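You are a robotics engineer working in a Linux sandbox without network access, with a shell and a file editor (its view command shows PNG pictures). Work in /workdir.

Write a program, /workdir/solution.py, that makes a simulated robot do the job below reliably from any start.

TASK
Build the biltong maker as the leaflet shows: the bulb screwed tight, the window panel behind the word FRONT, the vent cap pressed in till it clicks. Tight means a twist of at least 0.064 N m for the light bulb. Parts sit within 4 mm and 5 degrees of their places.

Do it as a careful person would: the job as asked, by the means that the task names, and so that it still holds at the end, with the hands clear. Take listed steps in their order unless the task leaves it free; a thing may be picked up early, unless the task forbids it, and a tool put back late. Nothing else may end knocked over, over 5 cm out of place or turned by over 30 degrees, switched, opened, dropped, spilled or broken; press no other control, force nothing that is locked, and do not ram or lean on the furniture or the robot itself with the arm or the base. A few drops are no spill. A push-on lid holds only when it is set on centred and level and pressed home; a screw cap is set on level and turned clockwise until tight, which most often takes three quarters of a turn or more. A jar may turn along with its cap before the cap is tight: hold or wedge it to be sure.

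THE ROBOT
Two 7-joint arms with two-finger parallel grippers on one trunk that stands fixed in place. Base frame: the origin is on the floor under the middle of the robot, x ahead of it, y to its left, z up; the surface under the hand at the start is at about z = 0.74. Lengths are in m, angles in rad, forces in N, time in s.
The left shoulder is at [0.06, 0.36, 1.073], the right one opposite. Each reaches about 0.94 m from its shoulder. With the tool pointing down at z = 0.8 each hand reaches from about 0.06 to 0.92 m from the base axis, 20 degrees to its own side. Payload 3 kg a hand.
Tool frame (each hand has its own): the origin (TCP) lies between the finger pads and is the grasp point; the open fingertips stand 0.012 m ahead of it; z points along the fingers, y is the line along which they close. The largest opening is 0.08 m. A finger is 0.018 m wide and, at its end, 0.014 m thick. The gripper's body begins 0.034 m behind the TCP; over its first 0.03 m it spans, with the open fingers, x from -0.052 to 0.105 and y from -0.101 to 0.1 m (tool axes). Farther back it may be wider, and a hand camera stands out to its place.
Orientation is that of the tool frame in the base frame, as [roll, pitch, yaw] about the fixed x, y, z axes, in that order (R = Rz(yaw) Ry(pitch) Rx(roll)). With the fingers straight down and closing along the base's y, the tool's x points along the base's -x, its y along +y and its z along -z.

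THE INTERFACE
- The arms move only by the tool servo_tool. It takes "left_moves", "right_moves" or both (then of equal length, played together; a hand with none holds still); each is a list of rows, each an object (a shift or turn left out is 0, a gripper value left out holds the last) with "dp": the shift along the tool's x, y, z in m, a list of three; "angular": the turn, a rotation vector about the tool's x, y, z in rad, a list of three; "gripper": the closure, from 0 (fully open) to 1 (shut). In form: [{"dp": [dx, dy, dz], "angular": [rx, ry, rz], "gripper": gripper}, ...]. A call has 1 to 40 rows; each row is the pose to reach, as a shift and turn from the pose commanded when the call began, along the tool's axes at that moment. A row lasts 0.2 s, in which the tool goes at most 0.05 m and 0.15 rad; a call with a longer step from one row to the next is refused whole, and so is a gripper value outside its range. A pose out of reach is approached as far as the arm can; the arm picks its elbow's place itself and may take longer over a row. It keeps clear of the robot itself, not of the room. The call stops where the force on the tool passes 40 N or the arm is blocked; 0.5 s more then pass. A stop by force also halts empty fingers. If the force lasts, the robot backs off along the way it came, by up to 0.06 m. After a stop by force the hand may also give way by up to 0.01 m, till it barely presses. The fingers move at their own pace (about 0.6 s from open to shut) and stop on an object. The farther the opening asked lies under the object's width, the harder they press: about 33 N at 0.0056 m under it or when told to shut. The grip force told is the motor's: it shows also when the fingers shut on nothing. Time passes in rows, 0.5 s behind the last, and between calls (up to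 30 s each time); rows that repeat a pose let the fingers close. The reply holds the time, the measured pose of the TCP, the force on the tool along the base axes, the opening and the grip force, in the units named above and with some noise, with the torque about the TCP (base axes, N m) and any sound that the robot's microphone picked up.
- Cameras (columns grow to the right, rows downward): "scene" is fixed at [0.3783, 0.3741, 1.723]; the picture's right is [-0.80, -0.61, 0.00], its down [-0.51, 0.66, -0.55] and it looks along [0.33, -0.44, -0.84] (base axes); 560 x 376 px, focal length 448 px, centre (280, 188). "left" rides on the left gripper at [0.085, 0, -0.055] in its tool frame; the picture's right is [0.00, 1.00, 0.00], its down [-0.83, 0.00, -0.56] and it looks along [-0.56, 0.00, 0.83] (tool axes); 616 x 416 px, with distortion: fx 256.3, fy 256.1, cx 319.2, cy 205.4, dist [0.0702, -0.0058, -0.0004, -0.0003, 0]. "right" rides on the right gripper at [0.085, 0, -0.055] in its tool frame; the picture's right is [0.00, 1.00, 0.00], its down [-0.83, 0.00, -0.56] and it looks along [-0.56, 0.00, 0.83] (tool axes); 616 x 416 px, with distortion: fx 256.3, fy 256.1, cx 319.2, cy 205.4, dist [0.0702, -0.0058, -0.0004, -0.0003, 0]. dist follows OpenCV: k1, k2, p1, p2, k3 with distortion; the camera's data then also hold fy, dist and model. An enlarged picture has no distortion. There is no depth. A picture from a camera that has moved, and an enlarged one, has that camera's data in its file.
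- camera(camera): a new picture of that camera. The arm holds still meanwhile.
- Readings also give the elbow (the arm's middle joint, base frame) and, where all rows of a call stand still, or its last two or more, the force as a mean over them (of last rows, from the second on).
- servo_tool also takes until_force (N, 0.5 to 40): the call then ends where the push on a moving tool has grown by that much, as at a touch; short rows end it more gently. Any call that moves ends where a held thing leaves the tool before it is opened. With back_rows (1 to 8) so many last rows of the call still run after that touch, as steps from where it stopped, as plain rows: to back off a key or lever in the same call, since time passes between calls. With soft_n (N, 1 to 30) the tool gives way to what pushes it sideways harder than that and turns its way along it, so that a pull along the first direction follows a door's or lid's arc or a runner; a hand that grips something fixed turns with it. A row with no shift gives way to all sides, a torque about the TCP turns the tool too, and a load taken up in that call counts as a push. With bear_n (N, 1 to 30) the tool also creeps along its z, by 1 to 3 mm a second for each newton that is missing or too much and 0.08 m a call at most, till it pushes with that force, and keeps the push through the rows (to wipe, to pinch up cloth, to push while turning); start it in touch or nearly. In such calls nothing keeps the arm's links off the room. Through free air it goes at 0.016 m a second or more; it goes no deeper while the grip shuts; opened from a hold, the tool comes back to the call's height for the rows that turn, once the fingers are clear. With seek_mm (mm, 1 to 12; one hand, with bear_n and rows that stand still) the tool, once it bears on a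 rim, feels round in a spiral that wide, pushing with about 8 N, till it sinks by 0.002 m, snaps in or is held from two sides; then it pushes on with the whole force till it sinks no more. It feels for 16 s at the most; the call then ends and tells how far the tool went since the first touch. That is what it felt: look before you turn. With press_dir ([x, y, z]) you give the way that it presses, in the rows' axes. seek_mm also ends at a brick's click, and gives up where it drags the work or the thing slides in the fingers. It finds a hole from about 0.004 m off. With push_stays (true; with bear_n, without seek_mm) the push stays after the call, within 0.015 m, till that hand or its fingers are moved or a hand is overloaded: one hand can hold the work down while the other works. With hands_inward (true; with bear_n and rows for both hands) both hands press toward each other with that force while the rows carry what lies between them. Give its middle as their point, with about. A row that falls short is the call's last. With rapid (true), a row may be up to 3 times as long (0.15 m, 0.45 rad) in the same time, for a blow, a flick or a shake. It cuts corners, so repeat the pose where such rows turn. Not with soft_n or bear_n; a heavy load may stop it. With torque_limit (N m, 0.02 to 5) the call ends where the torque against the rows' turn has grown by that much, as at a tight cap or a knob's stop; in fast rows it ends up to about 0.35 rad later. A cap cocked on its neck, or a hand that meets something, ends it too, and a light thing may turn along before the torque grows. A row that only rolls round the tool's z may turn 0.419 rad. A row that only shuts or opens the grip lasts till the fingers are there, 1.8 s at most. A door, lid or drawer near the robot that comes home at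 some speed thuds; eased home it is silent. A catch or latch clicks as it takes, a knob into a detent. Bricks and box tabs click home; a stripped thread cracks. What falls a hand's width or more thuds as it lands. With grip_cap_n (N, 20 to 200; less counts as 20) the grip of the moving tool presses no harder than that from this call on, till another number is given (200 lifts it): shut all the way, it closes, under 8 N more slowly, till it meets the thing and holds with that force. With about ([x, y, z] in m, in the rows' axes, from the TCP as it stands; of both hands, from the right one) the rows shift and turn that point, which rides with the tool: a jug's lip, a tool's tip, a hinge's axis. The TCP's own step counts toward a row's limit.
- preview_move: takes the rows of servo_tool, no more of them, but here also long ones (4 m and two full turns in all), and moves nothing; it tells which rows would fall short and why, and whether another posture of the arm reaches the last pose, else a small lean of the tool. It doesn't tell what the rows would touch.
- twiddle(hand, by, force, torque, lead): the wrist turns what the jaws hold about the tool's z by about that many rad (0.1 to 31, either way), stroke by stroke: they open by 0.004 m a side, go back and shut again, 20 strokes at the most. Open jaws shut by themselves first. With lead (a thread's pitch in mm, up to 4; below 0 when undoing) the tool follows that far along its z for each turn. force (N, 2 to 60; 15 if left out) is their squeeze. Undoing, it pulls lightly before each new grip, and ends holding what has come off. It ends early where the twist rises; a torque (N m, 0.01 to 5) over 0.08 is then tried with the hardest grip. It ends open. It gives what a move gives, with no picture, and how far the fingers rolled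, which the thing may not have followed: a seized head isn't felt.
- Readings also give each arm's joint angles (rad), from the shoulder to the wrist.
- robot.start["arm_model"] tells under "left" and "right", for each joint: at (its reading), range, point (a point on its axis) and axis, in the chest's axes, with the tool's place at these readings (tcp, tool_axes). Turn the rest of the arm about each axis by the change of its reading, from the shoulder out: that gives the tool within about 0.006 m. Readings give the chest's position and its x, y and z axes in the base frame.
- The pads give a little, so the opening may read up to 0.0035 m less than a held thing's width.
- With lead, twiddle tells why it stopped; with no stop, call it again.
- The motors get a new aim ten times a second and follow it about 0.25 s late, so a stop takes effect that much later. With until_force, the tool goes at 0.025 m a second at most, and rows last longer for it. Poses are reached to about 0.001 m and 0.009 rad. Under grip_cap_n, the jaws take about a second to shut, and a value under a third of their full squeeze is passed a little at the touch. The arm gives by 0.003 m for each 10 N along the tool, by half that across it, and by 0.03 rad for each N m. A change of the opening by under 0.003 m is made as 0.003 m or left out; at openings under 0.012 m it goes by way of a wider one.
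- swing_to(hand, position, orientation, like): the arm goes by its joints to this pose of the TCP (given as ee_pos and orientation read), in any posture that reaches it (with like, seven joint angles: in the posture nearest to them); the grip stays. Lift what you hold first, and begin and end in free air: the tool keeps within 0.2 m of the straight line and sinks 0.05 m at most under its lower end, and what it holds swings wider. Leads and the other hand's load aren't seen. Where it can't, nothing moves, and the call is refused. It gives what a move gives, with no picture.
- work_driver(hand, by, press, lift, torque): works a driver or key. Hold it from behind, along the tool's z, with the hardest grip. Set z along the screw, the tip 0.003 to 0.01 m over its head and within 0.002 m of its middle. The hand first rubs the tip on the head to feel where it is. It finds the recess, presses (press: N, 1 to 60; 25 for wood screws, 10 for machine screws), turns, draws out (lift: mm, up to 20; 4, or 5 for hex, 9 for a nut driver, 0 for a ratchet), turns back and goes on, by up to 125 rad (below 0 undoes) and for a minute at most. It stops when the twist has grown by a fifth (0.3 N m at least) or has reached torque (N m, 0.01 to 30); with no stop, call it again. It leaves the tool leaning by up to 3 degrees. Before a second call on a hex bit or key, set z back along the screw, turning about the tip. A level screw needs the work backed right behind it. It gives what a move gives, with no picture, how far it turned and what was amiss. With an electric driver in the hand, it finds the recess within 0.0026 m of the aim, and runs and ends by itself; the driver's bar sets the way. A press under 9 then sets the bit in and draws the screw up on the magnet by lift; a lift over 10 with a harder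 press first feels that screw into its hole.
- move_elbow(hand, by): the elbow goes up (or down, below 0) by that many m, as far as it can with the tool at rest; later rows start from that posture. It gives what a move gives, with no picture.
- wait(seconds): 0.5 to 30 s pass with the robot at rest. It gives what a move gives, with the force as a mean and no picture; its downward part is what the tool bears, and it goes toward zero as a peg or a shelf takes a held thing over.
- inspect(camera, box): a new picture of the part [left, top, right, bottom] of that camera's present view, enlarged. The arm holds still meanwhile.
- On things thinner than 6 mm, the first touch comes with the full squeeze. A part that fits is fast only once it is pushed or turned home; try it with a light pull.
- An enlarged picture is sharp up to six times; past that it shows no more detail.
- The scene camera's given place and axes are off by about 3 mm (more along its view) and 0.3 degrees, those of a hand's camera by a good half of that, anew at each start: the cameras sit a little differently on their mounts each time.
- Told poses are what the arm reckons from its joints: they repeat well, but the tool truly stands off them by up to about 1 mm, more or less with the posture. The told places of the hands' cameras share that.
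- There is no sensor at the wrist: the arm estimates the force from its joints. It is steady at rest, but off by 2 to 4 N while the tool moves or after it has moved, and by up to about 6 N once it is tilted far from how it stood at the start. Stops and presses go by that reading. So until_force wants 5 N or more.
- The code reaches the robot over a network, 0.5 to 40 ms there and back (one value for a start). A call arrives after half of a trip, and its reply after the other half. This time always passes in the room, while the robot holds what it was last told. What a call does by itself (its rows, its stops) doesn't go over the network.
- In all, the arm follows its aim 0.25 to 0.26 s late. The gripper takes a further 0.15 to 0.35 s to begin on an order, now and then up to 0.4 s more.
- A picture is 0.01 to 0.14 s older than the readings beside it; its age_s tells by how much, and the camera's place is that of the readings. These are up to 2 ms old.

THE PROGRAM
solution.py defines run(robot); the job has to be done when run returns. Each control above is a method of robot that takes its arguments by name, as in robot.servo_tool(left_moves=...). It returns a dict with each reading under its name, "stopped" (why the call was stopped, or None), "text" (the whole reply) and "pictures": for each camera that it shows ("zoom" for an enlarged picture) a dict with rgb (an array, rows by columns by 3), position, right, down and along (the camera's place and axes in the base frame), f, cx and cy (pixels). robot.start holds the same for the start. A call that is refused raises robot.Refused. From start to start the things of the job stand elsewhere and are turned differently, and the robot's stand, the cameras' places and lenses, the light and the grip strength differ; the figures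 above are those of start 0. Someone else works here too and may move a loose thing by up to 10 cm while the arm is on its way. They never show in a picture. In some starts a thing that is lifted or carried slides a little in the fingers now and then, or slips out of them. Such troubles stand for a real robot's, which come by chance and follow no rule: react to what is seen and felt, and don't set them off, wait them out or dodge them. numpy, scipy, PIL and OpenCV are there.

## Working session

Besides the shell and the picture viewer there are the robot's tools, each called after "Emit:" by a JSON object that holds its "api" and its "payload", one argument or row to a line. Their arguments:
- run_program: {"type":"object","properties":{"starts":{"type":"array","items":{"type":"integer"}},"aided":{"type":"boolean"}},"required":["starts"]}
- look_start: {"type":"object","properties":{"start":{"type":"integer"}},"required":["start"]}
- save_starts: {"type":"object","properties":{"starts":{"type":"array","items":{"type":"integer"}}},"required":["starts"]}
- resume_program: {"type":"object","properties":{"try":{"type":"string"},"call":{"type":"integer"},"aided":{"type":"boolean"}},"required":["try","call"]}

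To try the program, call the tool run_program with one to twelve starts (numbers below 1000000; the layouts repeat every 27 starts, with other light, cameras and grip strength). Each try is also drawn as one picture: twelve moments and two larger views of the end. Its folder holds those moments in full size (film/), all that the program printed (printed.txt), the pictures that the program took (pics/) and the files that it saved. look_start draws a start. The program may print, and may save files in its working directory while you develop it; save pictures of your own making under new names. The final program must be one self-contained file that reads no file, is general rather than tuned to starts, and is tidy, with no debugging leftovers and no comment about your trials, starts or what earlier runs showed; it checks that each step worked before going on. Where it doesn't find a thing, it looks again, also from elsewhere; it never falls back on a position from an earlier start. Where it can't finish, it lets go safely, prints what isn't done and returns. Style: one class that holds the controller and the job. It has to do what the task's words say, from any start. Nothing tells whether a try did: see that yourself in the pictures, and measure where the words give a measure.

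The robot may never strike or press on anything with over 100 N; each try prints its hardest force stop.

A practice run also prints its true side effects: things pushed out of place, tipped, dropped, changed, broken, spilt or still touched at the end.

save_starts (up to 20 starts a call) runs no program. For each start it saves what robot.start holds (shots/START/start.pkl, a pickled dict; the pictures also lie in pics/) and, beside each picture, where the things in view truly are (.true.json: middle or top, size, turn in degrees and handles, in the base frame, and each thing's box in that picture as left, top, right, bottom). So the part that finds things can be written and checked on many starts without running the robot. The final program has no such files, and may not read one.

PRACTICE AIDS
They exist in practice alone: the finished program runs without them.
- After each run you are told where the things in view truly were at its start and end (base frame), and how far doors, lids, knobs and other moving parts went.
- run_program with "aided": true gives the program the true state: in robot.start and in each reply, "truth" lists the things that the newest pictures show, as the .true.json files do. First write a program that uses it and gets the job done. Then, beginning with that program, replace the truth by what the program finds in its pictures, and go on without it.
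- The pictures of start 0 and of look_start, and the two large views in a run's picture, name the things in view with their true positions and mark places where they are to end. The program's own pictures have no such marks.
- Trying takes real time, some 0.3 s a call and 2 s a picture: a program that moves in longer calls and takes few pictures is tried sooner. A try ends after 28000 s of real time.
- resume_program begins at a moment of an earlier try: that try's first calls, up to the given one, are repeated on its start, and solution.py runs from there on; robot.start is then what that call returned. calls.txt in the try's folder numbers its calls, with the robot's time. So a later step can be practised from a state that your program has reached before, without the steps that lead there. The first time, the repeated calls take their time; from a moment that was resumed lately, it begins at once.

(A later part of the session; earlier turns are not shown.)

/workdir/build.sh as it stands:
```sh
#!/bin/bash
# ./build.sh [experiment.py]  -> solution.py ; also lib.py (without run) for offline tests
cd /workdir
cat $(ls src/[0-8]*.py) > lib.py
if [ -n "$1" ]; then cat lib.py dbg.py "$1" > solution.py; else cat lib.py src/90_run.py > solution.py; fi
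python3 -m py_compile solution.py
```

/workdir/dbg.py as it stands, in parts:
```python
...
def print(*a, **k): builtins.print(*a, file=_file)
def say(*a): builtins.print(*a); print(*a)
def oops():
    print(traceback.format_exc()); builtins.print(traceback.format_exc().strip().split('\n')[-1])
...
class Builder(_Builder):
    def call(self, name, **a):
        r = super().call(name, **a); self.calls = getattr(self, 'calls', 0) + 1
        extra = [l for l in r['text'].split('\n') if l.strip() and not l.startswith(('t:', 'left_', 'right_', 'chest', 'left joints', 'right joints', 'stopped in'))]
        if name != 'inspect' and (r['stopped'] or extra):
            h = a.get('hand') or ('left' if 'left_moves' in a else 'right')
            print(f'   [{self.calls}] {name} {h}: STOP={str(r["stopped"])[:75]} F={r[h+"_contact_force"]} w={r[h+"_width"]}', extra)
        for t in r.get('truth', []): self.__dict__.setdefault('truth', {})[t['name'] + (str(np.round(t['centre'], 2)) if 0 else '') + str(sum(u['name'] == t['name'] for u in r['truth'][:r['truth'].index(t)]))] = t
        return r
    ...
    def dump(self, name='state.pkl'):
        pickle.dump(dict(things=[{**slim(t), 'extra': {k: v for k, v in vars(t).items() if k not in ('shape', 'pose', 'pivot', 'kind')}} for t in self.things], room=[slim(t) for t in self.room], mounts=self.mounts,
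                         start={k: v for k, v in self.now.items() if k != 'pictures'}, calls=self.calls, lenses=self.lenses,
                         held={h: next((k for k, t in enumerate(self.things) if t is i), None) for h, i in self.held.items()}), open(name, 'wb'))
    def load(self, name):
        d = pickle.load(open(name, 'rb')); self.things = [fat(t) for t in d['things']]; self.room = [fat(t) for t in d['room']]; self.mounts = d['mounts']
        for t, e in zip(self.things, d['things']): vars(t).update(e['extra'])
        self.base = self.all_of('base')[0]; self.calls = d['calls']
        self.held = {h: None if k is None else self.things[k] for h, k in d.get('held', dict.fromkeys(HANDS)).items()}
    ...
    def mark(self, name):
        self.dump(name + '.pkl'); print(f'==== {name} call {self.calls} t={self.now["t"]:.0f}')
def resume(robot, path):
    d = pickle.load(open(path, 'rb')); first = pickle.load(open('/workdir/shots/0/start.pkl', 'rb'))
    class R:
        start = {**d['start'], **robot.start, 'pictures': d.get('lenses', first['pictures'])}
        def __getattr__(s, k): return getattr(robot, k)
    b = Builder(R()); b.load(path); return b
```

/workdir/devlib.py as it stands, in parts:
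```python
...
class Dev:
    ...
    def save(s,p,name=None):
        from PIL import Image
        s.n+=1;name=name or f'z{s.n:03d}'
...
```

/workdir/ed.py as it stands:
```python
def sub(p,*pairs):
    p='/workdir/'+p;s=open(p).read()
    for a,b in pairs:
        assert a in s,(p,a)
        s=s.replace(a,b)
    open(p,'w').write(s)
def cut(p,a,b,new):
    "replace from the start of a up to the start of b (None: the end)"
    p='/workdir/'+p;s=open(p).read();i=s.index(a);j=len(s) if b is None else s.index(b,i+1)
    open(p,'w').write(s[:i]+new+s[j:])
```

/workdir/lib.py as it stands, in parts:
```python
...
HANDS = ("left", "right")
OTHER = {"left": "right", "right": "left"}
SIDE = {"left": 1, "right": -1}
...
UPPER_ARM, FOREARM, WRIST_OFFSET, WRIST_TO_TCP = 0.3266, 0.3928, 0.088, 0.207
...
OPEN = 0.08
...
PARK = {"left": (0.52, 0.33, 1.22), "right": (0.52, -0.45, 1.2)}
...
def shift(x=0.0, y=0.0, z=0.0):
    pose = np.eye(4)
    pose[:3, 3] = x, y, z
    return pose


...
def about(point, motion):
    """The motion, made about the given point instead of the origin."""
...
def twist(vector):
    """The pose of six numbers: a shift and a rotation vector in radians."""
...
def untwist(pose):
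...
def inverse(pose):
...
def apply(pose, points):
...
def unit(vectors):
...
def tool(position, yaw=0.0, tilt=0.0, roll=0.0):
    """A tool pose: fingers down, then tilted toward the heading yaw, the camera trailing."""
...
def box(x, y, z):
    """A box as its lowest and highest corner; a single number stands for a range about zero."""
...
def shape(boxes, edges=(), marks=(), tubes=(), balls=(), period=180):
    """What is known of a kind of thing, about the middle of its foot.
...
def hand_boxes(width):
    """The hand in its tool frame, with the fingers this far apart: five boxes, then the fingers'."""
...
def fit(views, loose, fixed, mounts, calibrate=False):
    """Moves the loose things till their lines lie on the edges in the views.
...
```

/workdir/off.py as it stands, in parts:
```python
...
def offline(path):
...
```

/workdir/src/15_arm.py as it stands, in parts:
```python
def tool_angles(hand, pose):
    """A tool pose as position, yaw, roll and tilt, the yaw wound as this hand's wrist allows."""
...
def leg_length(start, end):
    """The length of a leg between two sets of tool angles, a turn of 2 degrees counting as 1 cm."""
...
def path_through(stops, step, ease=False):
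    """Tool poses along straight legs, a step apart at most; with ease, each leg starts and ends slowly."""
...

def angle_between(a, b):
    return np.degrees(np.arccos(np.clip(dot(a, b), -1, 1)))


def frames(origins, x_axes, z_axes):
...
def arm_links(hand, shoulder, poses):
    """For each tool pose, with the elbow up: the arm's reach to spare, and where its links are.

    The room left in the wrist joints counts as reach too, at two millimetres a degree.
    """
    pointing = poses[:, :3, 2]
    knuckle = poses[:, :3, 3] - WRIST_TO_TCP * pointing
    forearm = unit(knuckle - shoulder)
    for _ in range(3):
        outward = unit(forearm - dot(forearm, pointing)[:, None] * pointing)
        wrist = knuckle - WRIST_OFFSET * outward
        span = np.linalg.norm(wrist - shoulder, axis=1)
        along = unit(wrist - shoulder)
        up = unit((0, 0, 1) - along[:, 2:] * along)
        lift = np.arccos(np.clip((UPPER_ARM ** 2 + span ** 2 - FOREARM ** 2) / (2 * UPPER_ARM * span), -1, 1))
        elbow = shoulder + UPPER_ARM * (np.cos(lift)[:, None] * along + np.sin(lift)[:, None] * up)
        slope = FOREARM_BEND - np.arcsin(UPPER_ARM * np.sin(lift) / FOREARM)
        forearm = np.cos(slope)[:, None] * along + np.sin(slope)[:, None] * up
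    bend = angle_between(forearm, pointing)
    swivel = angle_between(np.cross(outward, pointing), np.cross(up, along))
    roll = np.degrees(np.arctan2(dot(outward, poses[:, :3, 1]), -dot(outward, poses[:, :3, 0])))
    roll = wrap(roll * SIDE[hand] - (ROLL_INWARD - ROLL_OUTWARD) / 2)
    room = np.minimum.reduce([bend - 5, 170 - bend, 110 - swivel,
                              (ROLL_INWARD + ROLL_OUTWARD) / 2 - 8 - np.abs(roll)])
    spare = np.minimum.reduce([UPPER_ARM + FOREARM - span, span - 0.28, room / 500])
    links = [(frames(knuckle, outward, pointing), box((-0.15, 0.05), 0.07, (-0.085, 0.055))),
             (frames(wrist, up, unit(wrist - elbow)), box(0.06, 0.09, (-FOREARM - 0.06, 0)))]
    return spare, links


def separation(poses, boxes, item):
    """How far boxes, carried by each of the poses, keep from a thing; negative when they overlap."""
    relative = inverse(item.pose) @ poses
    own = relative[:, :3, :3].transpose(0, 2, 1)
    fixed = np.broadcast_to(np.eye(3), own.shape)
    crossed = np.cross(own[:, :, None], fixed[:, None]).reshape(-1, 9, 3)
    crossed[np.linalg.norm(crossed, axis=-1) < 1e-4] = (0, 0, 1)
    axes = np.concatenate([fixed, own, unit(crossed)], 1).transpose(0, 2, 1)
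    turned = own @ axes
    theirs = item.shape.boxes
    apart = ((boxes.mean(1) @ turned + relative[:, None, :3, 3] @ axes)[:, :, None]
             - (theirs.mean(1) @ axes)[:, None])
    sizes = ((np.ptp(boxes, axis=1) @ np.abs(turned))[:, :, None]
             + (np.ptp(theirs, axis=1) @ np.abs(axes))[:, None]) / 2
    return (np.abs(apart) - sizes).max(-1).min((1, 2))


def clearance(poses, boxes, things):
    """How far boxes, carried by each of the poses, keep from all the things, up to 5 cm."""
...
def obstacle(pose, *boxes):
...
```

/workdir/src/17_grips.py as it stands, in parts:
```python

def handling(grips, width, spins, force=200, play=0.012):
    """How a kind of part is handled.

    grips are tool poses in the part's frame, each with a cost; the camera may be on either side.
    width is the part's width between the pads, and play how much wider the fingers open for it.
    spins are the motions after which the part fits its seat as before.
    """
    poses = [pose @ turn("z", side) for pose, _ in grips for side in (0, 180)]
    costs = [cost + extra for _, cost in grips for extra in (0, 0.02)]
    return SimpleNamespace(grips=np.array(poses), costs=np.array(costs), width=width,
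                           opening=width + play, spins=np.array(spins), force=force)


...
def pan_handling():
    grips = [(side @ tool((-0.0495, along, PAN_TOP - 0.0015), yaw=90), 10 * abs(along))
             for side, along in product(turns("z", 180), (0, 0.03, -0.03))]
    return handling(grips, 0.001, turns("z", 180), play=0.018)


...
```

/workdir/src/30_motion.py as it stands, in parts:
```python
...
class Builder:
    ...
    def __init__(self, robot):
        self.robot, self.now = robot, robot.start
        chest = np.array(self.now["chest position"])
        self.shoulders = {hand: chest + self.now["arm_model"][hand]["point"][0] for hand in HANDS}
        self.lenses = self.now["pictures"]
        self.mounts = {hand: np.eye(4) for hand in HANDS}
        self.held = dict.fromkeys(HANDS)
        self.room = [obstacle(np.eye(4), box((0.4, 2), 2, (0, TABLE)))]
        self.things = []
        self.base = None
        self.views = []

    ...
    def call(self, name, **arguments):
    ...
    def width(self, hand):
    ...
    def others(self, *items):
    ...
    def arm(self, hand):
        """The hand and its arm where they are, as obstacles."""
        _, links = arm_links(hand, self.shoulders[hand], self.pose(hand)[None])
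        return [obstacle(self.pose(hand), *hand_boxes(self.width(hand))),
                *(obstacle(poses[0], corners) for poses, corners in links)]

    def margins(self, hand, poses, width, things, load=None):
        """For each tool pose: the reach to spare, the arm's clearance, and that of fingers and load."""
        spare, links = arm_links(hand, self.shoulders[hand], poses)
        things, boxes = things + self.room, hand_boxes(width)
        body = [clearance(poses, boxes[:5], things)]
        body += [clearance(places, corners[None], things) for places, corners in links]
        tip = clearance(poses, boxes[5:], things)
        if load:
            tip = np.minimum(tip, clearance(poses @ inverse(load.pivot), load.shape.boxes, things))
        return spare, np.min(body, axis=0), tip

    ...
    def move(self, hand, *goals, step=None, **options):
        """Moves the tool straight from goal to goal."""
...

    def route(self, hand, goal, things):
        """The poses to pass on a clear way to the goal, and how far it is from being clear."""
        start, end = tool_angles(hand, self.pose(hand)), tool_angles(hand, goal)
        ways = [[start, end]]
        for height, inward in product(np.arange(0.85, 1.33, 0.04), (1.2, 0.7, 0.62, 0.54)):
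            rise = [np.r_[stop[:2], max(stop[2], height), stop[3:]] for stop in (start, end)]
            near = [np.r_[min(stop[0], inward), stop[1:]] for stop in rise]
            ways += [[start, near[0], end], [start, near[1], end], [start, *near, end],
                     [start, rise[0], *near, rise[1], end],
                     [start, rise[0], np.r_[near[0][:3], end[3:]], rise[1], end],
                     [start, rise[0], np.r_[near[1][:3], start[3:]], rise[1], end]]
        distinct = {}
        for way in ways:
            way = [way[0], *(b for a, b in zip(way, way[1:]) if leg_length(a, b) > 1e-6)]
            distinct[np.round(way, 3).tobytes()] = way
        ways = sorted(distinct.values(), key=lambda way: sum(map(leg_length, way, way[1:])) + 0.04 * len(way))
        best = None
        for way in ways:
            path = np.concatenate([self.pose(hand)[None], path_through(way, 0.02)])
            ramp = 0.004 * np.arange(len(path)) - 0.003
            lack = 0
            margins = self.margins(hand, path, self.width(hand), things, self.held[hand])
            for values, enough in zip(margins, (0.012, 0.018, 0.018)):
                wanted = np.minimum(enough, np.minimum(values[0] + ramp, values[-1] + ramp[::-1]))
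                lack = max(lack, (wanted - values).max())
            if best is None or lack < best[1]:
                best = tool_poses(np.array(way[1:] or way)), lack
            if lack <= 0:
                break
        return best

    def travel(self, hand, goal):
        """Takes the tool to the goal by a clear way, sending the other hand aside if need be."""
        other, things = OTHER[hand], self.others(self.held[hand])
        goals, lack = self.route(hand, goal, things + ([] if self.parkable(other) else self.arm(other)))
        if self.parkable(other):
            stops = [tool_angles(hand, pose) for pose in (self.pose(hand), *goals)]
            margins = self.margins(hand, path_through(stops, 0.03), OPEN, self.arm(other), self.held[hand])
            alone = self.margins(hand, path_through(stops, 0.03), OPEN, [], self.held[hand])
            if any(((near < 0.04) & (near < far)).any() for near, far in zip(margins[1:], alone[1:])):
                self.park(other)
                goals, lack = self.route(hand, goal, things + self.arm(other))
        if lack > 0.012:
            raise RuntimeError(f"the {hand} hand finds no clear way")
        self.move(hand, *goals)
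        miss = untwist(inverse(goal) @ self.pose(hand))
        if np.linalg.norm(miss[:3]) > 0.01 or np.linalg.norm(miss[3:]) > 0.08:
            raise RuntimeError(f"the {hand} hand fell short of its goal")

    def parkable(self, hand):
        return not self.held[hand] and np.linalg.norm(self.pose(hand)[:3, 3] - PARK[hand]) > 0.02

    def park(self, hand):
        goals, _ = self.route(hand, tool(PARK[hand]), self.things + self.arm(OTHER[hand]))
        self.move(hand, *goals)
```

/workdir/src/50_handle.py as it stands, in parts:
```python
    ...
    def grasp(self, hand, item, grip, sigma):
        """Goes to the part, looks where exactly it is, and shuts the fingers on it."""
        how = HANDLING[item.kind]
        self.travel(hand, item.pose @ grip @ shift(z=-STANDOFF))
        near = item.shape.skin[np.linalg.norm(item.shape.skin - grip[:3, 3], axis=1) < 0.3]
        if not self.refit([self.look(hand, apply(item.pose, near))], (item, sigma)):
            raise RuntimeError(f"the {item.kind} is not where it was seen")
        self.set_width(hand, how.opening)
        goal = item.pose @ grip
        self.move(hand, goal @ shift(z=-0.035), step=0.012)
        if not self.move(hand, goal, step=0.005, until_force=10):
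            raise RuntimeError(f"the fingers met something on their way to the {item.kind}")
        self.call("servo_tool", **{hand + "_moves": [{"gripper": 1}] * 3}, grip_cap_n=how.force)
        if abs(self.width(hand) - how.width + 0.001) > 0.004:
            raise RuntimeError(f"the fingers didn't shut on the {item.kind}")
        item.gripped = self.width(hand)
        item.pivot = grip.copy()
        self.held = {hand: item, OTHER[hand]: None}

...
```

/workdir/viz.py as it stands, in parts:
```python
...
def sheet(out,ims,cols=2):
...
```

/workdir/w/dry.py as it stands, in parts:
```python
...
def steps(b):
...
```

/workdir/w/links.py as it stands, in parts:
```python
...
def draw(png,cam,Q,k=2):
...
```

View /workdir/w/a.png

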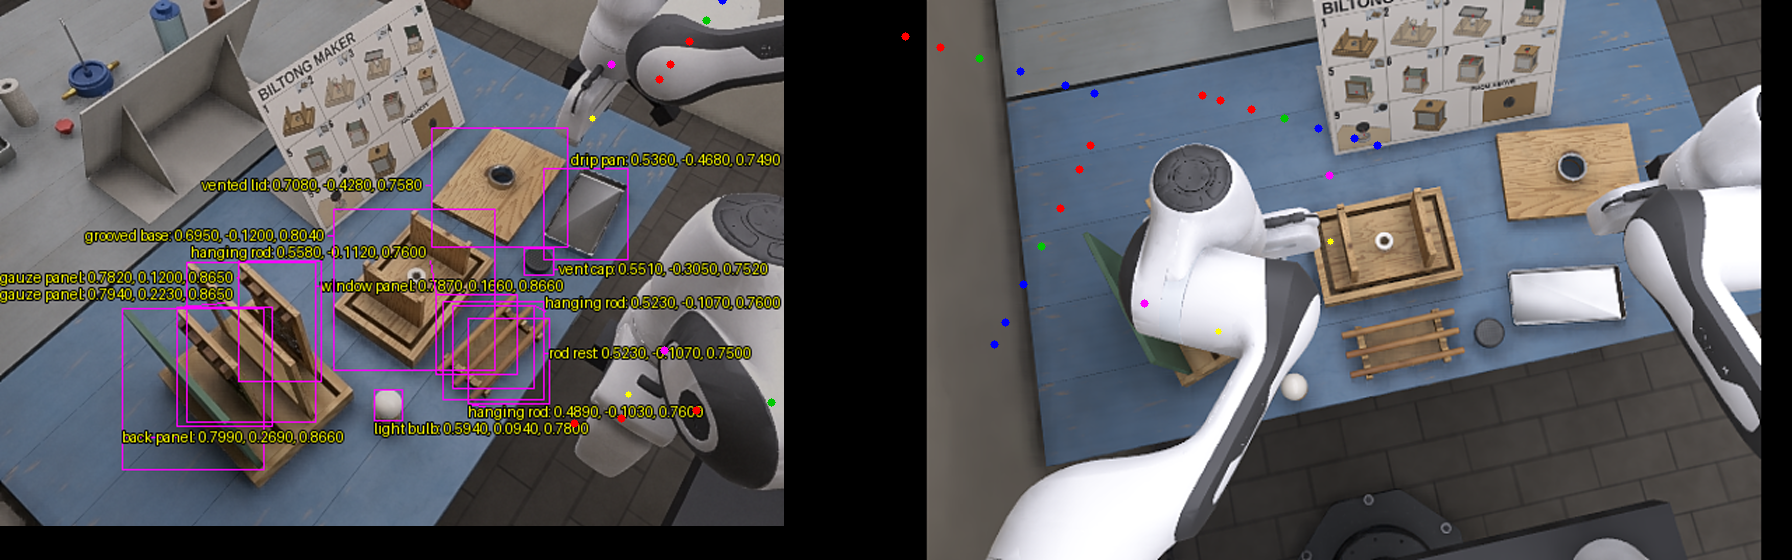

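```bash
cd /workdir/w && cat >> links.py <<'EOF'
ims=[]
for n in (3,8):
    s=pickle.load(open(f'/workdir/shots/{n}/start.pkl','rb'));Image.fromarray(s['pictures']['scene']['rgb']).save('b.png')
    print(s['left_joint angles'],s['right_joint angles'],s['left_ee_pos'],s['pictures']['scene']['position'])
    ims.append(draw('b.png',s['pictures']['scene'],{h:s[h+'_joint angles'] for h in HANDS},1.3))
viz.sheet('a.png',ims,2)
EOF
python3 links.py | tail -6; python3 - <<'EOF'
import pickle,numpy as np
for n in range(27):
    s=pickle.load(open(f'/workdir/shots/{n}/start.pkl','rb'));print(n,np.round(s['left_joint angles'],1),np.round(s['right_joint angles'],1),s['left_ee_pos'][:2],s['left_elbow'][1]) if n%3==0 else 0
EOF
```

```text
[0.319, -0.106, 0.086, 2.162, 0.01, 1.084, 0.4] [-0.195, -0.241, 0.016, 2.19, 0.005, 1.192, -0.183] [0.5329, 0.156, 1.0824] [ 0.1804 -0.9233  1.5081]
left [0.39 0.92 0.01] [0.39 0.92 0.  ]
right [ 0.18  0.98 -0.  ] [0.18 0.98 0.  ]
[0.19, 0.127, 0.082, 1.728, -0.01, 1.286, 0.276] [0.145, -0.11, 0.089, 2.098, 0.01, 1.154, 0.229] [0.6401, 0.201, 1.1403] [ 0.0486 -1.0424  1.6555]
left [ 0.27  0.96 -0.01] [ 0.27  0.96 -0.  ]
right [-0.23  0.97 -0.01] [-0.23  0.97 -0.  ]
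0 [ 0.7 -0.4  0.1  2.4  0.1  1.2  0.8] [-0.  -0.1  0.   2.2  0.   1.  -0. ] [0.3327, 0.0448] 0.393
3 [ 0.3 -0.1  0.1  2.2  0.   1.1  0.4] [-0.2 -0.2  0.   2.2  0.   1.2 -0.2] [0.5329, 0.156] 0.3382
6 [-0.7 -0.8 -0.   2.6 -0.   1.3 -0.8] [ 0.2  0.2  0.1  1.9 -0.   1.1  0.3] [0.2789, 0.5766] 0.2449
9 [0.3 0.  0.1 1.9 0.  1.2 0.4] [ 0.1 -0.1  0.1  2.1  0.   1.1  0.2] [0.5835, 0.1597] 0.33
12 [ 0.1  0.1  0.1  1.8 -0.   1.2  0.1] [ 0.1 -0.3  0.1  2.2  0.   1.2  0.2] [0.6351, 0.2765] 0.346
15 [ 0.6 -0.2  0.2  2.4  0.   1.   0.7] [ 0.1 -0.2  0.1  2.3  0.   1.   0.2] [0.4072, 0.0532] 0.3469
18 [ 0.4 -0.1  0.1  2.3  0.   1.   0.5] [ 0.1 -0.1  0.   2.   0.   1.2  0.1] [0.5065, 0.1229] 0.3321
21 [ 0.4 -0.2  0.1  2.3  0.   1.   0.4] [ 0.1 -0.   0.1  1.9  0.   1.2  0.1] [0.4957, 0.1435] 0.3412
24 [ 0.7 -0.4  0.1  2.4  0.1  1.2  0.8] [-0.2 -0.3 -0.   2.3 -0.   1.1 -0.2] [0.3331, 0.0424] 0.39
```

View /workdir/w/a.png

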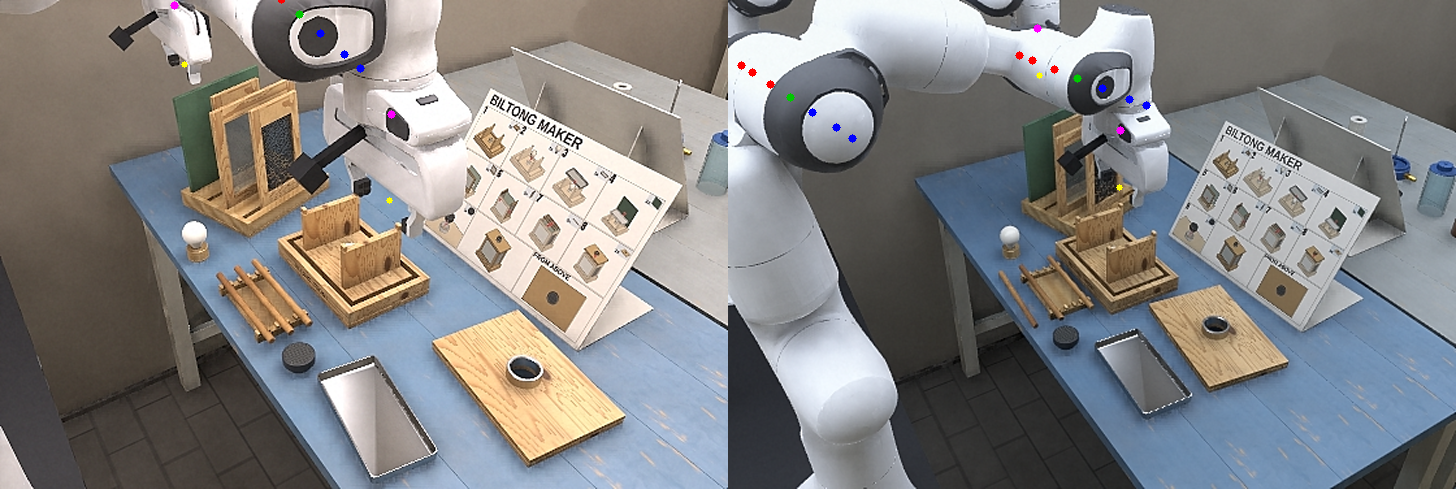

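```bash
cd /workdir && python3 - <<'EOF'
from ed import *
cut('src/15_arm.py','''    links = [(frames(knuckle''','def separation','''    return spare, link_boxes(hand, elbow, wrist, knuckle, up, pointing)


def link_boxes(hand, elbow, wrist, knuckle, up, pointing):
    """The wrist and the forearm, each as its poses and its boxes; both bulge to the inner side."""
    bulge = np.array([-0.06, 0.125]) * SIDE[hand]
    wrist_boxes = [box((-0.1, 0.05), 0.06, (-0.085, 0.055)), box((-0.145, -0.035), bulge, 0.055)]
    arm_boxes = [box(0.06, bulge, (-FOREARM, 0)), box(0.06, 0.115, (-FOREARM - 0.06, 0.07 - FOREARM))]
    return [(frames(knuckle, knuckle - wrist, pointing), np.array(wrist_boxes)),
            (frames(wrist, up, unit(wrist - elbow)), np.array(arm_boxes))]


def linkage(model, angles):
    """At these joint angles: the tool's pose, a point on each joint's axis, and those axes."""
    pose, points, axes = model["chest"], [], []
    for point, axis, angle in zip(model["point"], model["axis"], angles - model["at"]):
        points.append(apply(pose, point))
        axes.append(pose[:3, :3] @ axis)
        pose = pose @ about(point, twist(np.r_[0, 0, 0, np.multiply(axis, angle)]))
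    tip = shift(*model["tcp"])
    tip[:3, :3] = np.transpose(model["tool_axes"])
    return pose @ tip, np.array(points), np.array(axes)


def links_along(hand, model, angles, poses):
    """Where the links go as the tool moves on from the first pose: the joints turn as little as may be."""
    angles, places = np.array(angles), []
    offset = inverse(poses[0]) @ linkage(model, angles)[0]
    for goal in poses @ offset:
        for _ in range(2):
            pose, points, axes = linkage(model, angles)
            rates = np.vstack([np.cross(axes, pose[:3, 3] - points).T, axes.T])
            miss = np.r_[goal[:3, 3] - pose[:3, 3], untwist(goal @ inverse(pose))[3:]]
            angles += rates.T @ np.linalg.solve(rates @ rates.T + 1e-4 * np.eye(6), miss)
            angles = np.clip(angles, *np.transpose(model["range"]))
        knuckle = pose[:3, 3] - WRIST_TO_TCP * pose[:3, 2]
        places.append((points[3], points[5], knuckle, np.cross(points[5] - points[3], axes[3]), pose[:3, 2]))
    return link_boxes(hand, *np.swapaxes(places, 0, 1))


''')
sub('src/30_motion.py',('''        chest = np.array(self.now["chest position"])
        self.shoulders = {hand: chest + self.now["arm_model"][hand]["point"][0] for hand in HANDS}
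''','''        chest = shift(*self.now["chest position"])
        chest[:3, :3] = np.transpose(self.now["chest axes"])
        self.models = {hand: {**self.now["arm_model"][hand], "chest": chest} for hand in HANDS}
        self.shoulders = {hand: apply(chest, self.models[hand]["point"][0]) for hand in HANDS}
'''),('''        _, links = arm_links(hand, self.shoulders[hand], self.pose(hand)[None])
        return [obstacle(self.pose(hand), *hand_boxes(self.width(hand))),
                *(obstacle(poses[0], corners) for poses, corners in links)]
''','''        return [obstacle(self.pose(hand), *hand_boxes(self.width(hand))),
                *(obstacle(poses[0], *boxes) for poses, boxes in self.links(hand, self.pose(hand)[None]))]

    def links(self, hand, path):
        return links_along(hand, self.models[hand], self.now[hand + "_joint angles"], path)
'''),("[clearance(places, corners[None], things) for places, corners in links]","[clearance(places, corners, things) for places, corners in links]"),
('''            if best is None or lack < best[1]:
''','''            if best is None or lack < best[1]:
                for places, boxes in self.links(hand, path):
                    gaps = clearance(places, boxes, things + self.room)
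                    wanted = np.minimum(gaps[0] + ramp, max(gaps[-1], 0.012) + ramp[::-1])
                    lack = max(lack, (np.minimum(wanted, 0.018) - gaps).max())
            if best is None or lack < best[1]:
'''))
cut('src/30_motion.py','    def travel(',None,'''    def travel(self, hand, goal):
        """Takes the tool to the goal by a clear way, parking the other hand if that is in the way."""
        other, things = OTHER[hand], self.others(self.held[hand])
        if not self.held[other] and not self.parked(other) and self.crosses(hand, goal, things):
            self.park(other)
        self.go(hand, goal, things)

    def crosses(self, hand, goal, things):
        """Whether the way to the goal leads close by the other arm."""
        stops = [tool_angles(hand, pose) for pose in (self.pose(hand), *self.route(hand, goal, things)[0])]
        path, load = path_through(stops, 0.03), self.held[hand]
        _, *alone = self.margins(hand, path, OPEN, [], load)
        _, *beside = self.margins(hand, path, OPEN, self.arm(OTHER[hand]), load)
        return (np.array(beside) < np.minimum(alone, 0.03)).any()

    def go(self, hand, goal, things):
        goals, lack = self.route(hand, goal, things + self.arm(OTHER[hand]))
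        if lack > 0.01:
            raise RuntimeError(f"the {hand} hand finds no clear way")
        self.move(hand, *goals)
        miss = untwist(inverse(goal) @ self.pose(hand))
        if np.linalg.norm(miss[:3]) > 0.01 or np.linalg.norm(miss[3:]) > 0.08:
            raise RuntimeError(f"the {hand} hand fell short of its goal")

    def parked(self, hand):
        return np.linalg.norm(self.pose(hand)[:3, 3] - PARK[hand]) < 0.02

    def park(self, hand):
        self.go(hand, tool(PARK[hand]), self.things)
''')
sub('src/17_grips.py',("force=200","force=100"),("PAN_TOP - 0.0015","PAN_TOP"),("handling(grips, 0.001,","handling(grips, 0.003,"))
sub('src/50_handle.py',("        if abs(self.width(hand) - how.width + 0.001) > 0.004:","        if self.now[\"stopped\"] or abs(self.width(hand) - how.width + 0.001) > 0.004:"))
sub('dbg.py',("""    def travel(self, hand, goal):
        t = time.process_time(); super().travel(hand, goal)
        print(f'  [{self.calls}] t={self.now["t"]:.0f} travel {hand} {np.round(tool_angles(hand, goal), 2)}')
""","""    def go(self, hand, goal, things):
        t = time.process_time(); super().go(hand, goal, things)
        print(f'  [{self.calls}] t={self.now["t"]:.0f} go {hand} {np.round(tool_angles(hand, goal), 2)} elbow y {self.now[hand+"_elbow"][1]:.2f} cpu {time.process_time()-t:.1f}')
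"""),("not l.startswith(('t:',","not l.startswith(('t:', 'hardest', 'stops so',"),("calls=self.calls, lenses","calls=self.calls, views=getattr(self,'views',[]) if name=='s0.pkl' else [], lenses"),("self.calls = d['calls']","self.calls = d['calls']; self.views = d.get('views', [])"))
EOF
cat > e12.py <<'EOF'
RUN,K='022_start27',2
def run(robot):
    b=resume(robot,f'/workdir/runs/{RUN}/s{K}.pkl')
    try:
        for k,(name,step) in enumerate(b.steps()):
            if k>K: step(); b.mark('s%d'%k)
        for h in HANDS: b.park(h)
        say('ALL DONE')
    except Exception: say('failed in',name); oops()
EOF
./build.sh e12.py; cd w; python3 - <<'EOF'
from dry import *
b=offline('/workdir/runs/022_start27/s2.pkl')
for h in HANDS:
    print(np.round(b.links(h,b.pose(h)[None])[1][0][0]@(0,0,-FOREARM,1),3),b.now[h+'_elbow'],np.round(b.links(h,b.pose(h)[None])[1][0][0][:3,0],2),np.round(arm_links(h,b.shoulders[h],b.pose(h)[None])[1][1][0][0][:3,0],2))
t=time.time();g,l=b.route('left',tool(PARK['left']),b.things+b.arm('right'));print(l,[np.round(tool_angles('left',x),2) for x in g],time.time()-t)
EOF
python3 dry.py 0 6 7 9 > d1.txt & python3 dry.py 4 13 15 26 > d2.txt; wait; cat d1.txt d2.txt | cut -c1-250
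```

```text
[0.03  0.066 1.211 1.   ] [0.0301, 0.0662, 1.211] [-0.1  -0.9   0.43] [ 0.39 -0.59  0.71]
[ 0.29  -0.271  1.287  1.   ] [0.2902, -0.271, 1.287] [0.4  0.16 0.9 ] [0.4  0.15 0.9 ]
   route lack left 0.0325 [  0.48  -0.2    0.89 -14.89  -0.05  53.  ] -> [ 0.52  0.33  1.22  0.    0.   -0.  ]
0.032486911075393685 [array([ 0.52,  0.33,  1.22,  0.  ,  0.  , -0.  ])] 0.575423002243042
 0 [ 0.695 -0.12 ] room r  0.2|bulb r  0.0|pan r  0.0|back l  0.6|win l  0.1|gR lr 1.4|gL l  0.1|r r  0.4|r r  0.2|r r  0.3|lid r  0.0|cap r  0.0  as[0.52 0.14]0.2 as[ 0.6  -0.62]0.2
 6 [0.769 0.03 ] room l  0.2|bulb l  0.2|pan r  0.0|back l  1.1|win l  0.1|gR l  1.6|gL l  0.2|r r  1.1|r l  0.2|r l  0.4|lid r  0.4|cap l  0.2  as[ 0.58 -0.18]0.2 as[0.58 0.44]0.2 as[ 0.66 -0.48]0.2 drag[-26.   0.]0.2
 7 [ 0.775 -0.07 ] room r  0.0|bulb r  0.1|pan r  0.0|back lr 1.5|win l  0.1|gR lr 1.9|gL lr 1.3|r r  0.5|r r  0.2|r r  0.9|lid r  0.2|cap r  0.2  as[ 0.82 -0.34]0.2 as[0.58 0.22]0.3 drag[-20.   0.]0.0
 9 [ 0.781 -0.07 ] room r  0.0|bulb r  0.1|pan r  0.0|back lr 1.6|win l  0.1|gR lr 1.4|gL l  0.7|r r  0.6|r r  0.2|r r  0.4|lid r  0.2|cap r  0.2  as[ 0.58 -0.56]0.2 as[ 0.72 -0.62]0.3 drag[-14.   0.]0.0
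 4 [ 0.719 -0.07 ] room r  0.5|bulb r  0.0|pan r  0.0|back r  0.4|win l  0.0|gR r  0.3|gL l  0.1|r r  0.4|r r  0.0|r r  0.3|lid r  0.0|cap r  0.0  drag[24.  0.]0.0 as[ 0.58 -0.54]0.5
13 [ 0.745 -0.07 ] room r  0.3|bulb r  0.0|pan r  0.0|back lr 1.0|win l  0.1|gR lr 1.5|gL l  0.7|r r  0.4|r r  0.2|r r  0.3|lid r  0.1|cap r  0.2  as[ 0.62 -0.56]0.2 as[ 0.62 -0.62]0.3
15 [ 0.767 -0.12 ] room r  0.0|bulb r  0.0|pan r  0.0|back r  0.5|win l  0.2|gR lr 1.4|gL lr 1.0|r r  0.4|r r  0.2|r r  0.6|lid r  0.1|cap r  0.2  as[ 0.66 -0.6 ]0.2 as[ 0.66 -0.66]0.2 as[0.58 0.24]0.3 drag[-28.   0.]0.0
26 [ 0.745 -0.12 ] room l  0.2|bulb r  0.0|pan r  0.0|back lr 1.0|win l  0.1|gR lr 1.2|gL lr 1.1|r r  0.4|r r  0.0|r r  0.4|lid r  0.0|cap r  0.0  as[0.54 0.16]0.2
```

```bash
cd /workdir/w && python3 - <<'EOF'
from dry import *
b=offline('/workdir/runs/022_start27/s2.pkl');h='left'
print(b.room[1].shape.boxes[0])
S=tool_angles(h,b.pose(h));E=tool_angles(h,tool(PARK[h]))
for way in ([S,E],[S,np.r_[.55,-.1,1.1,S[3:]],np.r_[.55,-.1,1.1,0,0,0],E],[S,np.r_[.6,0,1.2,0,0,0],np.r_[.6,.3,1.2,0,0,0]]):
    path=np.concatenate([b.pose(h)[None],path_through(way,0.02)]);L=b.links(h,path)
    print((L[1][0]@(0,0,-FOREARM,1))[::3,1].round(2))
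    for p,bx in L: print('   ',(clearance(p,bx,b.room)[::3]*1e3).round(),(clearance(p,bx,b.things+b.arm('right'))[::3]*1e3).round())
    print('   m',[(m[::3]*1e3).round() for m in b.margins(h,path,OPEN,b.things+b.arm('right'))[:2]])
EOF
```

```text
[[-1.     0.525  0.   ]
 [ 2.     2.     2.   ]]
[0.07 0.1  0.15 0.2  0.27 0.29 0.3  0.31 0.32 0.32 0.33]
    [50. 50. 50. 50. 50. 50. 50. 50. 50. 50. 50.] [ 50.  10. -13.  14.  46.  50.  50.  50.  50.  50.  50.]
    [50. 50. 50. 50. 50. 50. 50. 50. 50. 50. 50.] [50. 50. 50. 50. 50. 50. 50. 50. 50. 50. 50.]
   m [array([ 41.,  55.,  56.,  61.,  71.,  87., 105., 125., 146., 162., 141.]), array([ 50.,  16., -14.,   7.,   5.,  15.,  26.,  17.,  19.,  27.,  38.])]
[0.07 0.09 0.11 0.15 0.18 0.21 0.22 0.21 0.2  0.18 0.19 0.23 0.28 0.34 0.39 0.44 0.47 0.5 ]
    [50. 50. 50. 50. 50. 50. 50. 50. 50. 50. 50. 50. 50. 50. 50. 50. 50. 50.] [ 50.  11. -43. -46. -36. -55. -66. -53. -73. -62. -33.   4.  42.  50.  50.  50.  50.  50.]
    [  50.   50.   50.   50.   50.   50.   50.   50.   50.   50.   50.   50.   50.   50.   -4.  -52.  -88. -113.] [ 50.  32.  44.  40.  26.  18.   5. -13. -32. -44. -35.  18.  50.  50.  50.  50.  50.  50.]
   m [array([ 41.,  54.,  55.,  56.,  59.,  80., 103., 126., 137., 109., 101., 130., 147., 145., 142., 138., 134., 129.]), array([  50.,   16.,  -41.,  -52.,  -69.,  -85., -100., -109., -101.,  -94.,  -83.,  -61.,  -32.,   22.,   50.,   41.,   39.,   42.])]
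[0.07 0.11 0.16 0.2  0.23 0.24 0.23 0.23 0.27 0.3  0.34 0.36]
    [50. 50. 50. 50. 50. 50. 50. 50. 50. 50. 50. 50.] [ 50. -22. -78. -85. -52. -28.  43.  50.  50.  50.  50.  50.]
    [50. 50. 50. 50. 50. 50. 50. 50. 50. 50. 50. 33.] [50. 28. 18. -5. -2. 13. 30. 50. 50. 50. 50. 50.]
   m [array([ 41.,  63.,  77., 100., 126., 139.,  97.,  76., 101., 122., 130., 131.]), array([ 50., -16., -79., -86., -97., -62.,  -3.,  32.,  49.,  50.,  50.,  50.])]
```

```bash
cd /workdir && python3 - <<'EOF'
from ed import *
cut('src/30_motion.py','    def route(','        best = None','''    def route(self, hand, goal, things):
        """The poses to pass on a clear way to the goal, and how far it is from being clear."""
        ways = ways_between(tool_angles(hand, self.pose(hand)), tool_angles(hand, goal))
''')
sub('src/15_arm.py',("def angle_between(",'''def ways_between(start, end):
    """Ways to try between two sets of tool angles: plain ones by their length, then detours."""
    ways = [[start, end]]
    for height, inward in product(np.arange(0.85, 1.33, 0.04), (1.2, 0.7, 0.62, 0.54)):
        rise = [np.r_[stop[:2], max(stop[2], height), stop[3:]] for stop in (start, end)]
        near = [np.r_[min(stop[0], inward), stop[1:]] for stop in rise]
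        ways += [[start, near[0], end], [start, near[1], end], [start, *near, end],
                 [start, rise[0], *near, rise[1], end],
                 [start, rise[0], np.r_[near[0][:3], end[3:]], rise[1], end],
                 [start, rise[0], np.r_[near[1][:3], start[3:]], rise[1], end]]
    distinct = {}
    for way in ways:
        way = [way[0], *(b for a, b in zip(way, way[1:]) if leg_length(a, b) > 1e-6)]
        distinct[np.round(way, 3).tobytes()] = way
    random, detours = np.random.default_rng(0), []
    for _ in range(300):
        shares = np.sort(random.random((2, 6)), axis=0)
        swerves = random.normal(size=(2, 6)) * (0.05, 0.07, 0.06, 15, 0, 10) + (0, 0, 0.03, 0, 0, 0)
        detours.append([start, *(start + shares * (end - start) + swerves), end])

    def length(way):
        return sum(map(leg_length, way, way[1:])) + 0.04 * len(way)

    return sorted(distinct.values(), key=length) + sorted(detours, key=length)


def angle_between('''))
sub('src/30_motion.py',('''        self.go(hand, tool(PARK[hand]), self.things)
''','''        self.go(hand, tool(PARK[hand]), self.things)
        self.raise_elbow(hand)

    def raise_elbow(self, hand):
        """Brings the elbow back on top, from where it drifts as the tool goes about."""
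        model = self.models[hand]
        _, points, axes = linkage(model, np.array(self.now[hand + "_joint angles"]))
        if abs(axes[3, 2]) > 0.1:
            self.call("move_elbow", hand=hand, by=0.15)
'''))
sub('dbg.py',("""elbow y {self.now[hand+"_elbow"][1]:.2f}""","""elbow y {self.now[hand+"_elbow"][1]:.2f} sw {57*linkage(self.models[hand], np.array(self.now[hand + "_joint angles"]))[2][3,2]:.0f}"""))
EOF
./build.sh e12.py; cd w; python3 - <<'EOF'
from dry import *
b=offline('/workdir/runs/022_start27/s2.pkl')
t=time.time();g,l=b.route('left',tool(PARK['left']),b.things+b.arm('right'));print(l,[np.round(tool_angles('left',x),2) for x in g],time.time()-t)
EOF
```

```text
0 [array([ 0.54,  0.11,  0.96, -8.57, -0.04, 45.14]), array([ 0.54,  0.16,  1.01, -1.26, -0.02, 35.73]), array([ 0.52,  0.33,  1.22,  0.  ,  0.  , -0.  ])] 0.7856478691101074
```

Emit:
{"api": "resume_program", "payload": {
  "try": "022_start27",
  "call": 72,
  "aided": true
}}

```text
start 27: the program ran to its end; ended at 555 s after 121 calls; force stops 0; side effects: none; picture: runs/024_start27/film.png
truly, at the start (base frame, m): back panel middle [0.799, 0.269, 0.866], turned -7.0 degrees; window panel middle [0.787, 0.166, 0.866], turned -7.0 degrees; gauze panel middle [0.794, 0.223, 0.865], turned -7.0 degrees; gauze panel middle [0.782, 0.12, 0.865], turned -7.0 degrees; drip pan middle [0.536, -0.468, 0.749], turned -83.0 degrees; hanging rod middle [0.489, -0.103, 0.76], turned -97.0 degrees; hanging rod middle [0.523, -0.107, 0.76], turned -97.0 degrees; hanging rod middle [0.558, -0.112, 0.76], turned -97.0 degrees; vented lid middle [0.708, -0.428, 0.758], turned -87.0 degrees; light bulb middle [0.594, 0.094, 0.78], turned -79.0 degrees; vent cap middle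 [0.551, -0.305, 0.752], turned -87.0 degrees; bulb stand middle [0.594, 0.094, 0.752], turned -79.0 degrees; panel holder middle [0.79, 0.188, 0.758], turned -97.0 degrees; grooved base middle [0.695, -0.12, 0.804], turned -90.0 degrees; rod rest middle [0.523, -0.107, 0.75], turned -97.0 degrees
truly, at the end (base frame, m): back panel middle [0.763, -0.118, 0.869], turned -90.0 degrees; window panel middle [0.628, -0.12, 0.869], turned -90.0 degrees; gauze panel middle [0.694, -0.017, 0.869], turned -180.0 degrees; gauze panel middle [0.695, -0.221, 0.869], turned 0.0 degrees; drip pan middle [0.696, -0.118, 0.867], turned -90.0 degrees; hanging rod middle [0.489, -0.103, 0.76], turned -97.0 degrees; hanging rod middle [0.521, 0.141, 0.746], turned -90.0 degrees; hanging rod middle [0.581, -0.62, 0.746], turned 180.0 degrees; vented lid middle [0.708, -0.428, 0.758], turned -87.0 degrees; light bulb middle [0.696, -0.119, 0.815], turned -77.0 degrees; vent cap middle [0.551, -0.305, 0.752], turned -87.0 degrees; grooved base middle [0.696, -0.119, 0.804], turned -90.0 degrees; rod rest middle [0.524, -0.108, 0.75], turned -97.0 degrees; bulb stand middle [0.594, 0.094, 0.752], turned -79.0 degrees; panel holder middle [0.789, 0.19, 0.758], turned -96.0 degrees
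failed in the first rod
RuntimeError: the left hand finds no clear way
```

```bash
cd /workdir && cat > lg.sh <<'EOF'
#!/bin/bash
# short view of a log: lg.sh run [from-pattern]
grep -v "^    \|^  File\| fit[0-9]* " /workdir/runs/$1/log.txt | sed 's/  */ /g; s/\[ /[/g' | cut -c1-${W:-170} | awk -v p="${2:-.}" '$0~p{f=1} f'
EOF
chmod +x lg.sh; ./lg.sh $(ls runs | tail -1)
```

```text
PLAN pan cost 0.00 right [-50, 0, 18, 90, 0, 0] spin 0 cpu 0.1
 [73] t=258 go left [0.52 0.33 1.22 0. 0. -0. ] elbow y 0.35 sw 3 cpu 0.7
 [74] t=263 go right [0.49 -0.47 0.83 96.77 -0. 0. ] elbow y -0.40 sw 1 cpu 0.1
 [81] t=281 go right [0.65 -0.12 0.91 90.12 -0.01 0.01] elbow y -0.31 sw 7 cpu 0.2
 [84] t=286 go left [0.61 0.03 0.99 -60. -0. 41. ] elbow y 0.30 sw -5 cpu 0.1
 [86] t=289 go left [0.7 0.03 1.02 -90. 0. 29. ] elbow y 0.30 sw -6 cpu 0.0
 [89] servo_tool right: STOP=stopped in row 27 (right hand): the force on the tool changed by as much as F=[-0.6, -0.2, 2.1] w=0.0026 []
 [89] insert -> True [-0.4 0.2 0.6]mm [0.14 0.15 0.01]deg
CONFIRM pan [-0.2 0.6 -1.3 0.8 -0.1 0.2]
==== s3 call 93 t=301
PLAN back cost 0.67 left [-95, 0, 219, 0, 0, 30] spin 0 cpu 0.7
 [94] t=305 go left [0.67 0.29 1.03 -6.48 -1.63 29.96] elbow y 0.34 sw 1 cpu 0.1
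 [102] t=322 go right [0.52 -0.45 1.2 0. 0. -0. ] elbow y -0.35 sw -0 cpu 0.0
 [103] t=330 go left [0.73 -0.02 1.11 -89.63 15. 29.99] elbow y 0.27 sw -2 cpu 0.6
 [106] t=338 go right [0.62 -0.26 1.06 45. 0. 29. ] elbow y -0.35 sw -0 cpu 0.0
 [108] t=340 go right [0.77 -0.32 1.06 90. 0. 29. ] elbow y -0.38 sw 0 cpu 0.0
 [111] insert -> True [1. -1.7 -0.1]mm [-0.13 -0.17 -0.18]deg
CONFIRM back [0.6 -1.1 -0.5 -0.1 -0.1 0.2]
==== s4 call 116 t=354
PLAN window cost 0.06 left [-1, 0, 219, 0, 0, 0] spin 180 cpu 0.6
 [117] t=359 go left [0.79 0.17 1.04 -6.65 -1.71 -0.05] elbow y 0.27 sw 12 cpu 0.1
 [125] t=378 go left [0.6 -0.12 1.12 -89.78 -0.01 -0.02] elbow y 0.19 sw 2 cpu 0.2
 [128] t=386 go right [0.51 -0.23 1.04 45. 0. 29. ] elbow y -0.35 sw -4 cpu 0.1
 [130] t=390 go right [0.62 -0.32 1.06 90. 0. 29. ] elbow y -0.36 sw -1 cpu 0.2
 [133] insert -> True [0.2 1.5 -1.6]mm [0.36 -0.05 0.09]deg
CONFIRM window [0.5 1. -1.3 0. -0. -0.1]
==== s5 call 138 t=402
PLAN gauze cost 1.40 left [-45, 6, 219, 0, 0, 45] -> right [45, 5, 214, 180, 0, 0] spin 0 cpu 0.6
 [139] t=408 go left [0.69 0.14 1.02 -6.74 -1.68 44.99] elbow y 0.24 sw 12 cpu 0.1
 [147] t=429 go left [0.55 0.04 1.07 -90. -0. 45. ] elbow y 0.32 sw 1 cpu 0.4
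 route lack right 0.0042 [0.62 -0.32 1.06 89.92 0.08 28.82] -> [0.55 -0.04 1.13 89.96 -0.35 0.08]
 [148] t=444 go right [0.55 -0.04 1.13 89.96 -0.35 0.08] elbow y -0.31 sw 1 cpu 9.9
 [156] t=463 go right [0.74 -0.29 1.01 180.34 -5.02 0.01] elbow y -0.35 sw 2 cpu 0.5
 [159] t=467 go left [0.59 -0.1 1.27 -60. 0. 20. ] elbow y 0.18 sw 27 cpu 0.0
 [161] t=475 go left [0.45 -0.28 0.97 0. 0. 53. ] elbow y 0.05 sw 56 cpu 1.3
 [165] insert -> True [-1.3 -1.2 0.4]mm [-0.41 0.34 -0.08]deg
CONFIRM gauze [-2.3 -0.7 0.4 -0.3 0.1 0. ]
==== s6 call 169 t=493
PLAN gauze cost 0.11 left [-18, 6, 214, 0, 0, 0] spin 0 cpu 0.3
 [170] t=499 go right [0.52 -0.45 1.2 0. 0. -0. ] elbow y -0.37 sw 2 cpu 0.1
 [171] t=505 go left [0.78 0.23 1.03 -6.68 -1.73 0. ] elbow y 0.23 sw 30 cpu 0.2
 [180] t=528 go left [0.71 0.05 1.01 -179.73 4.97 0. ] elbow y 0.22 sw 12 cpu 0.1
 [183] t=533 go right [0.65 -0.11 1.13 75. 0. 32. ] elbow y -0.33 sw 0 cpu 0.1
 [185] t=537 go right [0.47 -0.02 1.02 15. 0. 41. ] elbow y -0.25 sw -17 cpu 0.0
 [189] servo_tool left: STOP=stopped in row 15 (left hand): the force on the tool changed by as much as F=[-2.3, 0.6, 0.4] w=0.0201 []
 [189] insert -> True [1.7 -0.4 1.4]mm [-0.02 -0.28 -0.05]deg
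CONFIRM gauze [1.9 -0.2 -0.1 -0.1 -0. -0.1]
==== s7 call 193 t=555
PLAN rod cost 0.36 right [0, 0, 8, -90, 0, 0] spin 180 cpu 3.1
 route lack left 0.0148 [0.71 -0.02 1.04 -180. -0.09 0.52] -> [0.52 0.33 1.22 0. 0. -0. ]
failed in the first rod
Traceback (most recent call last):
RuntimeError: the left hand finds no clear way
```

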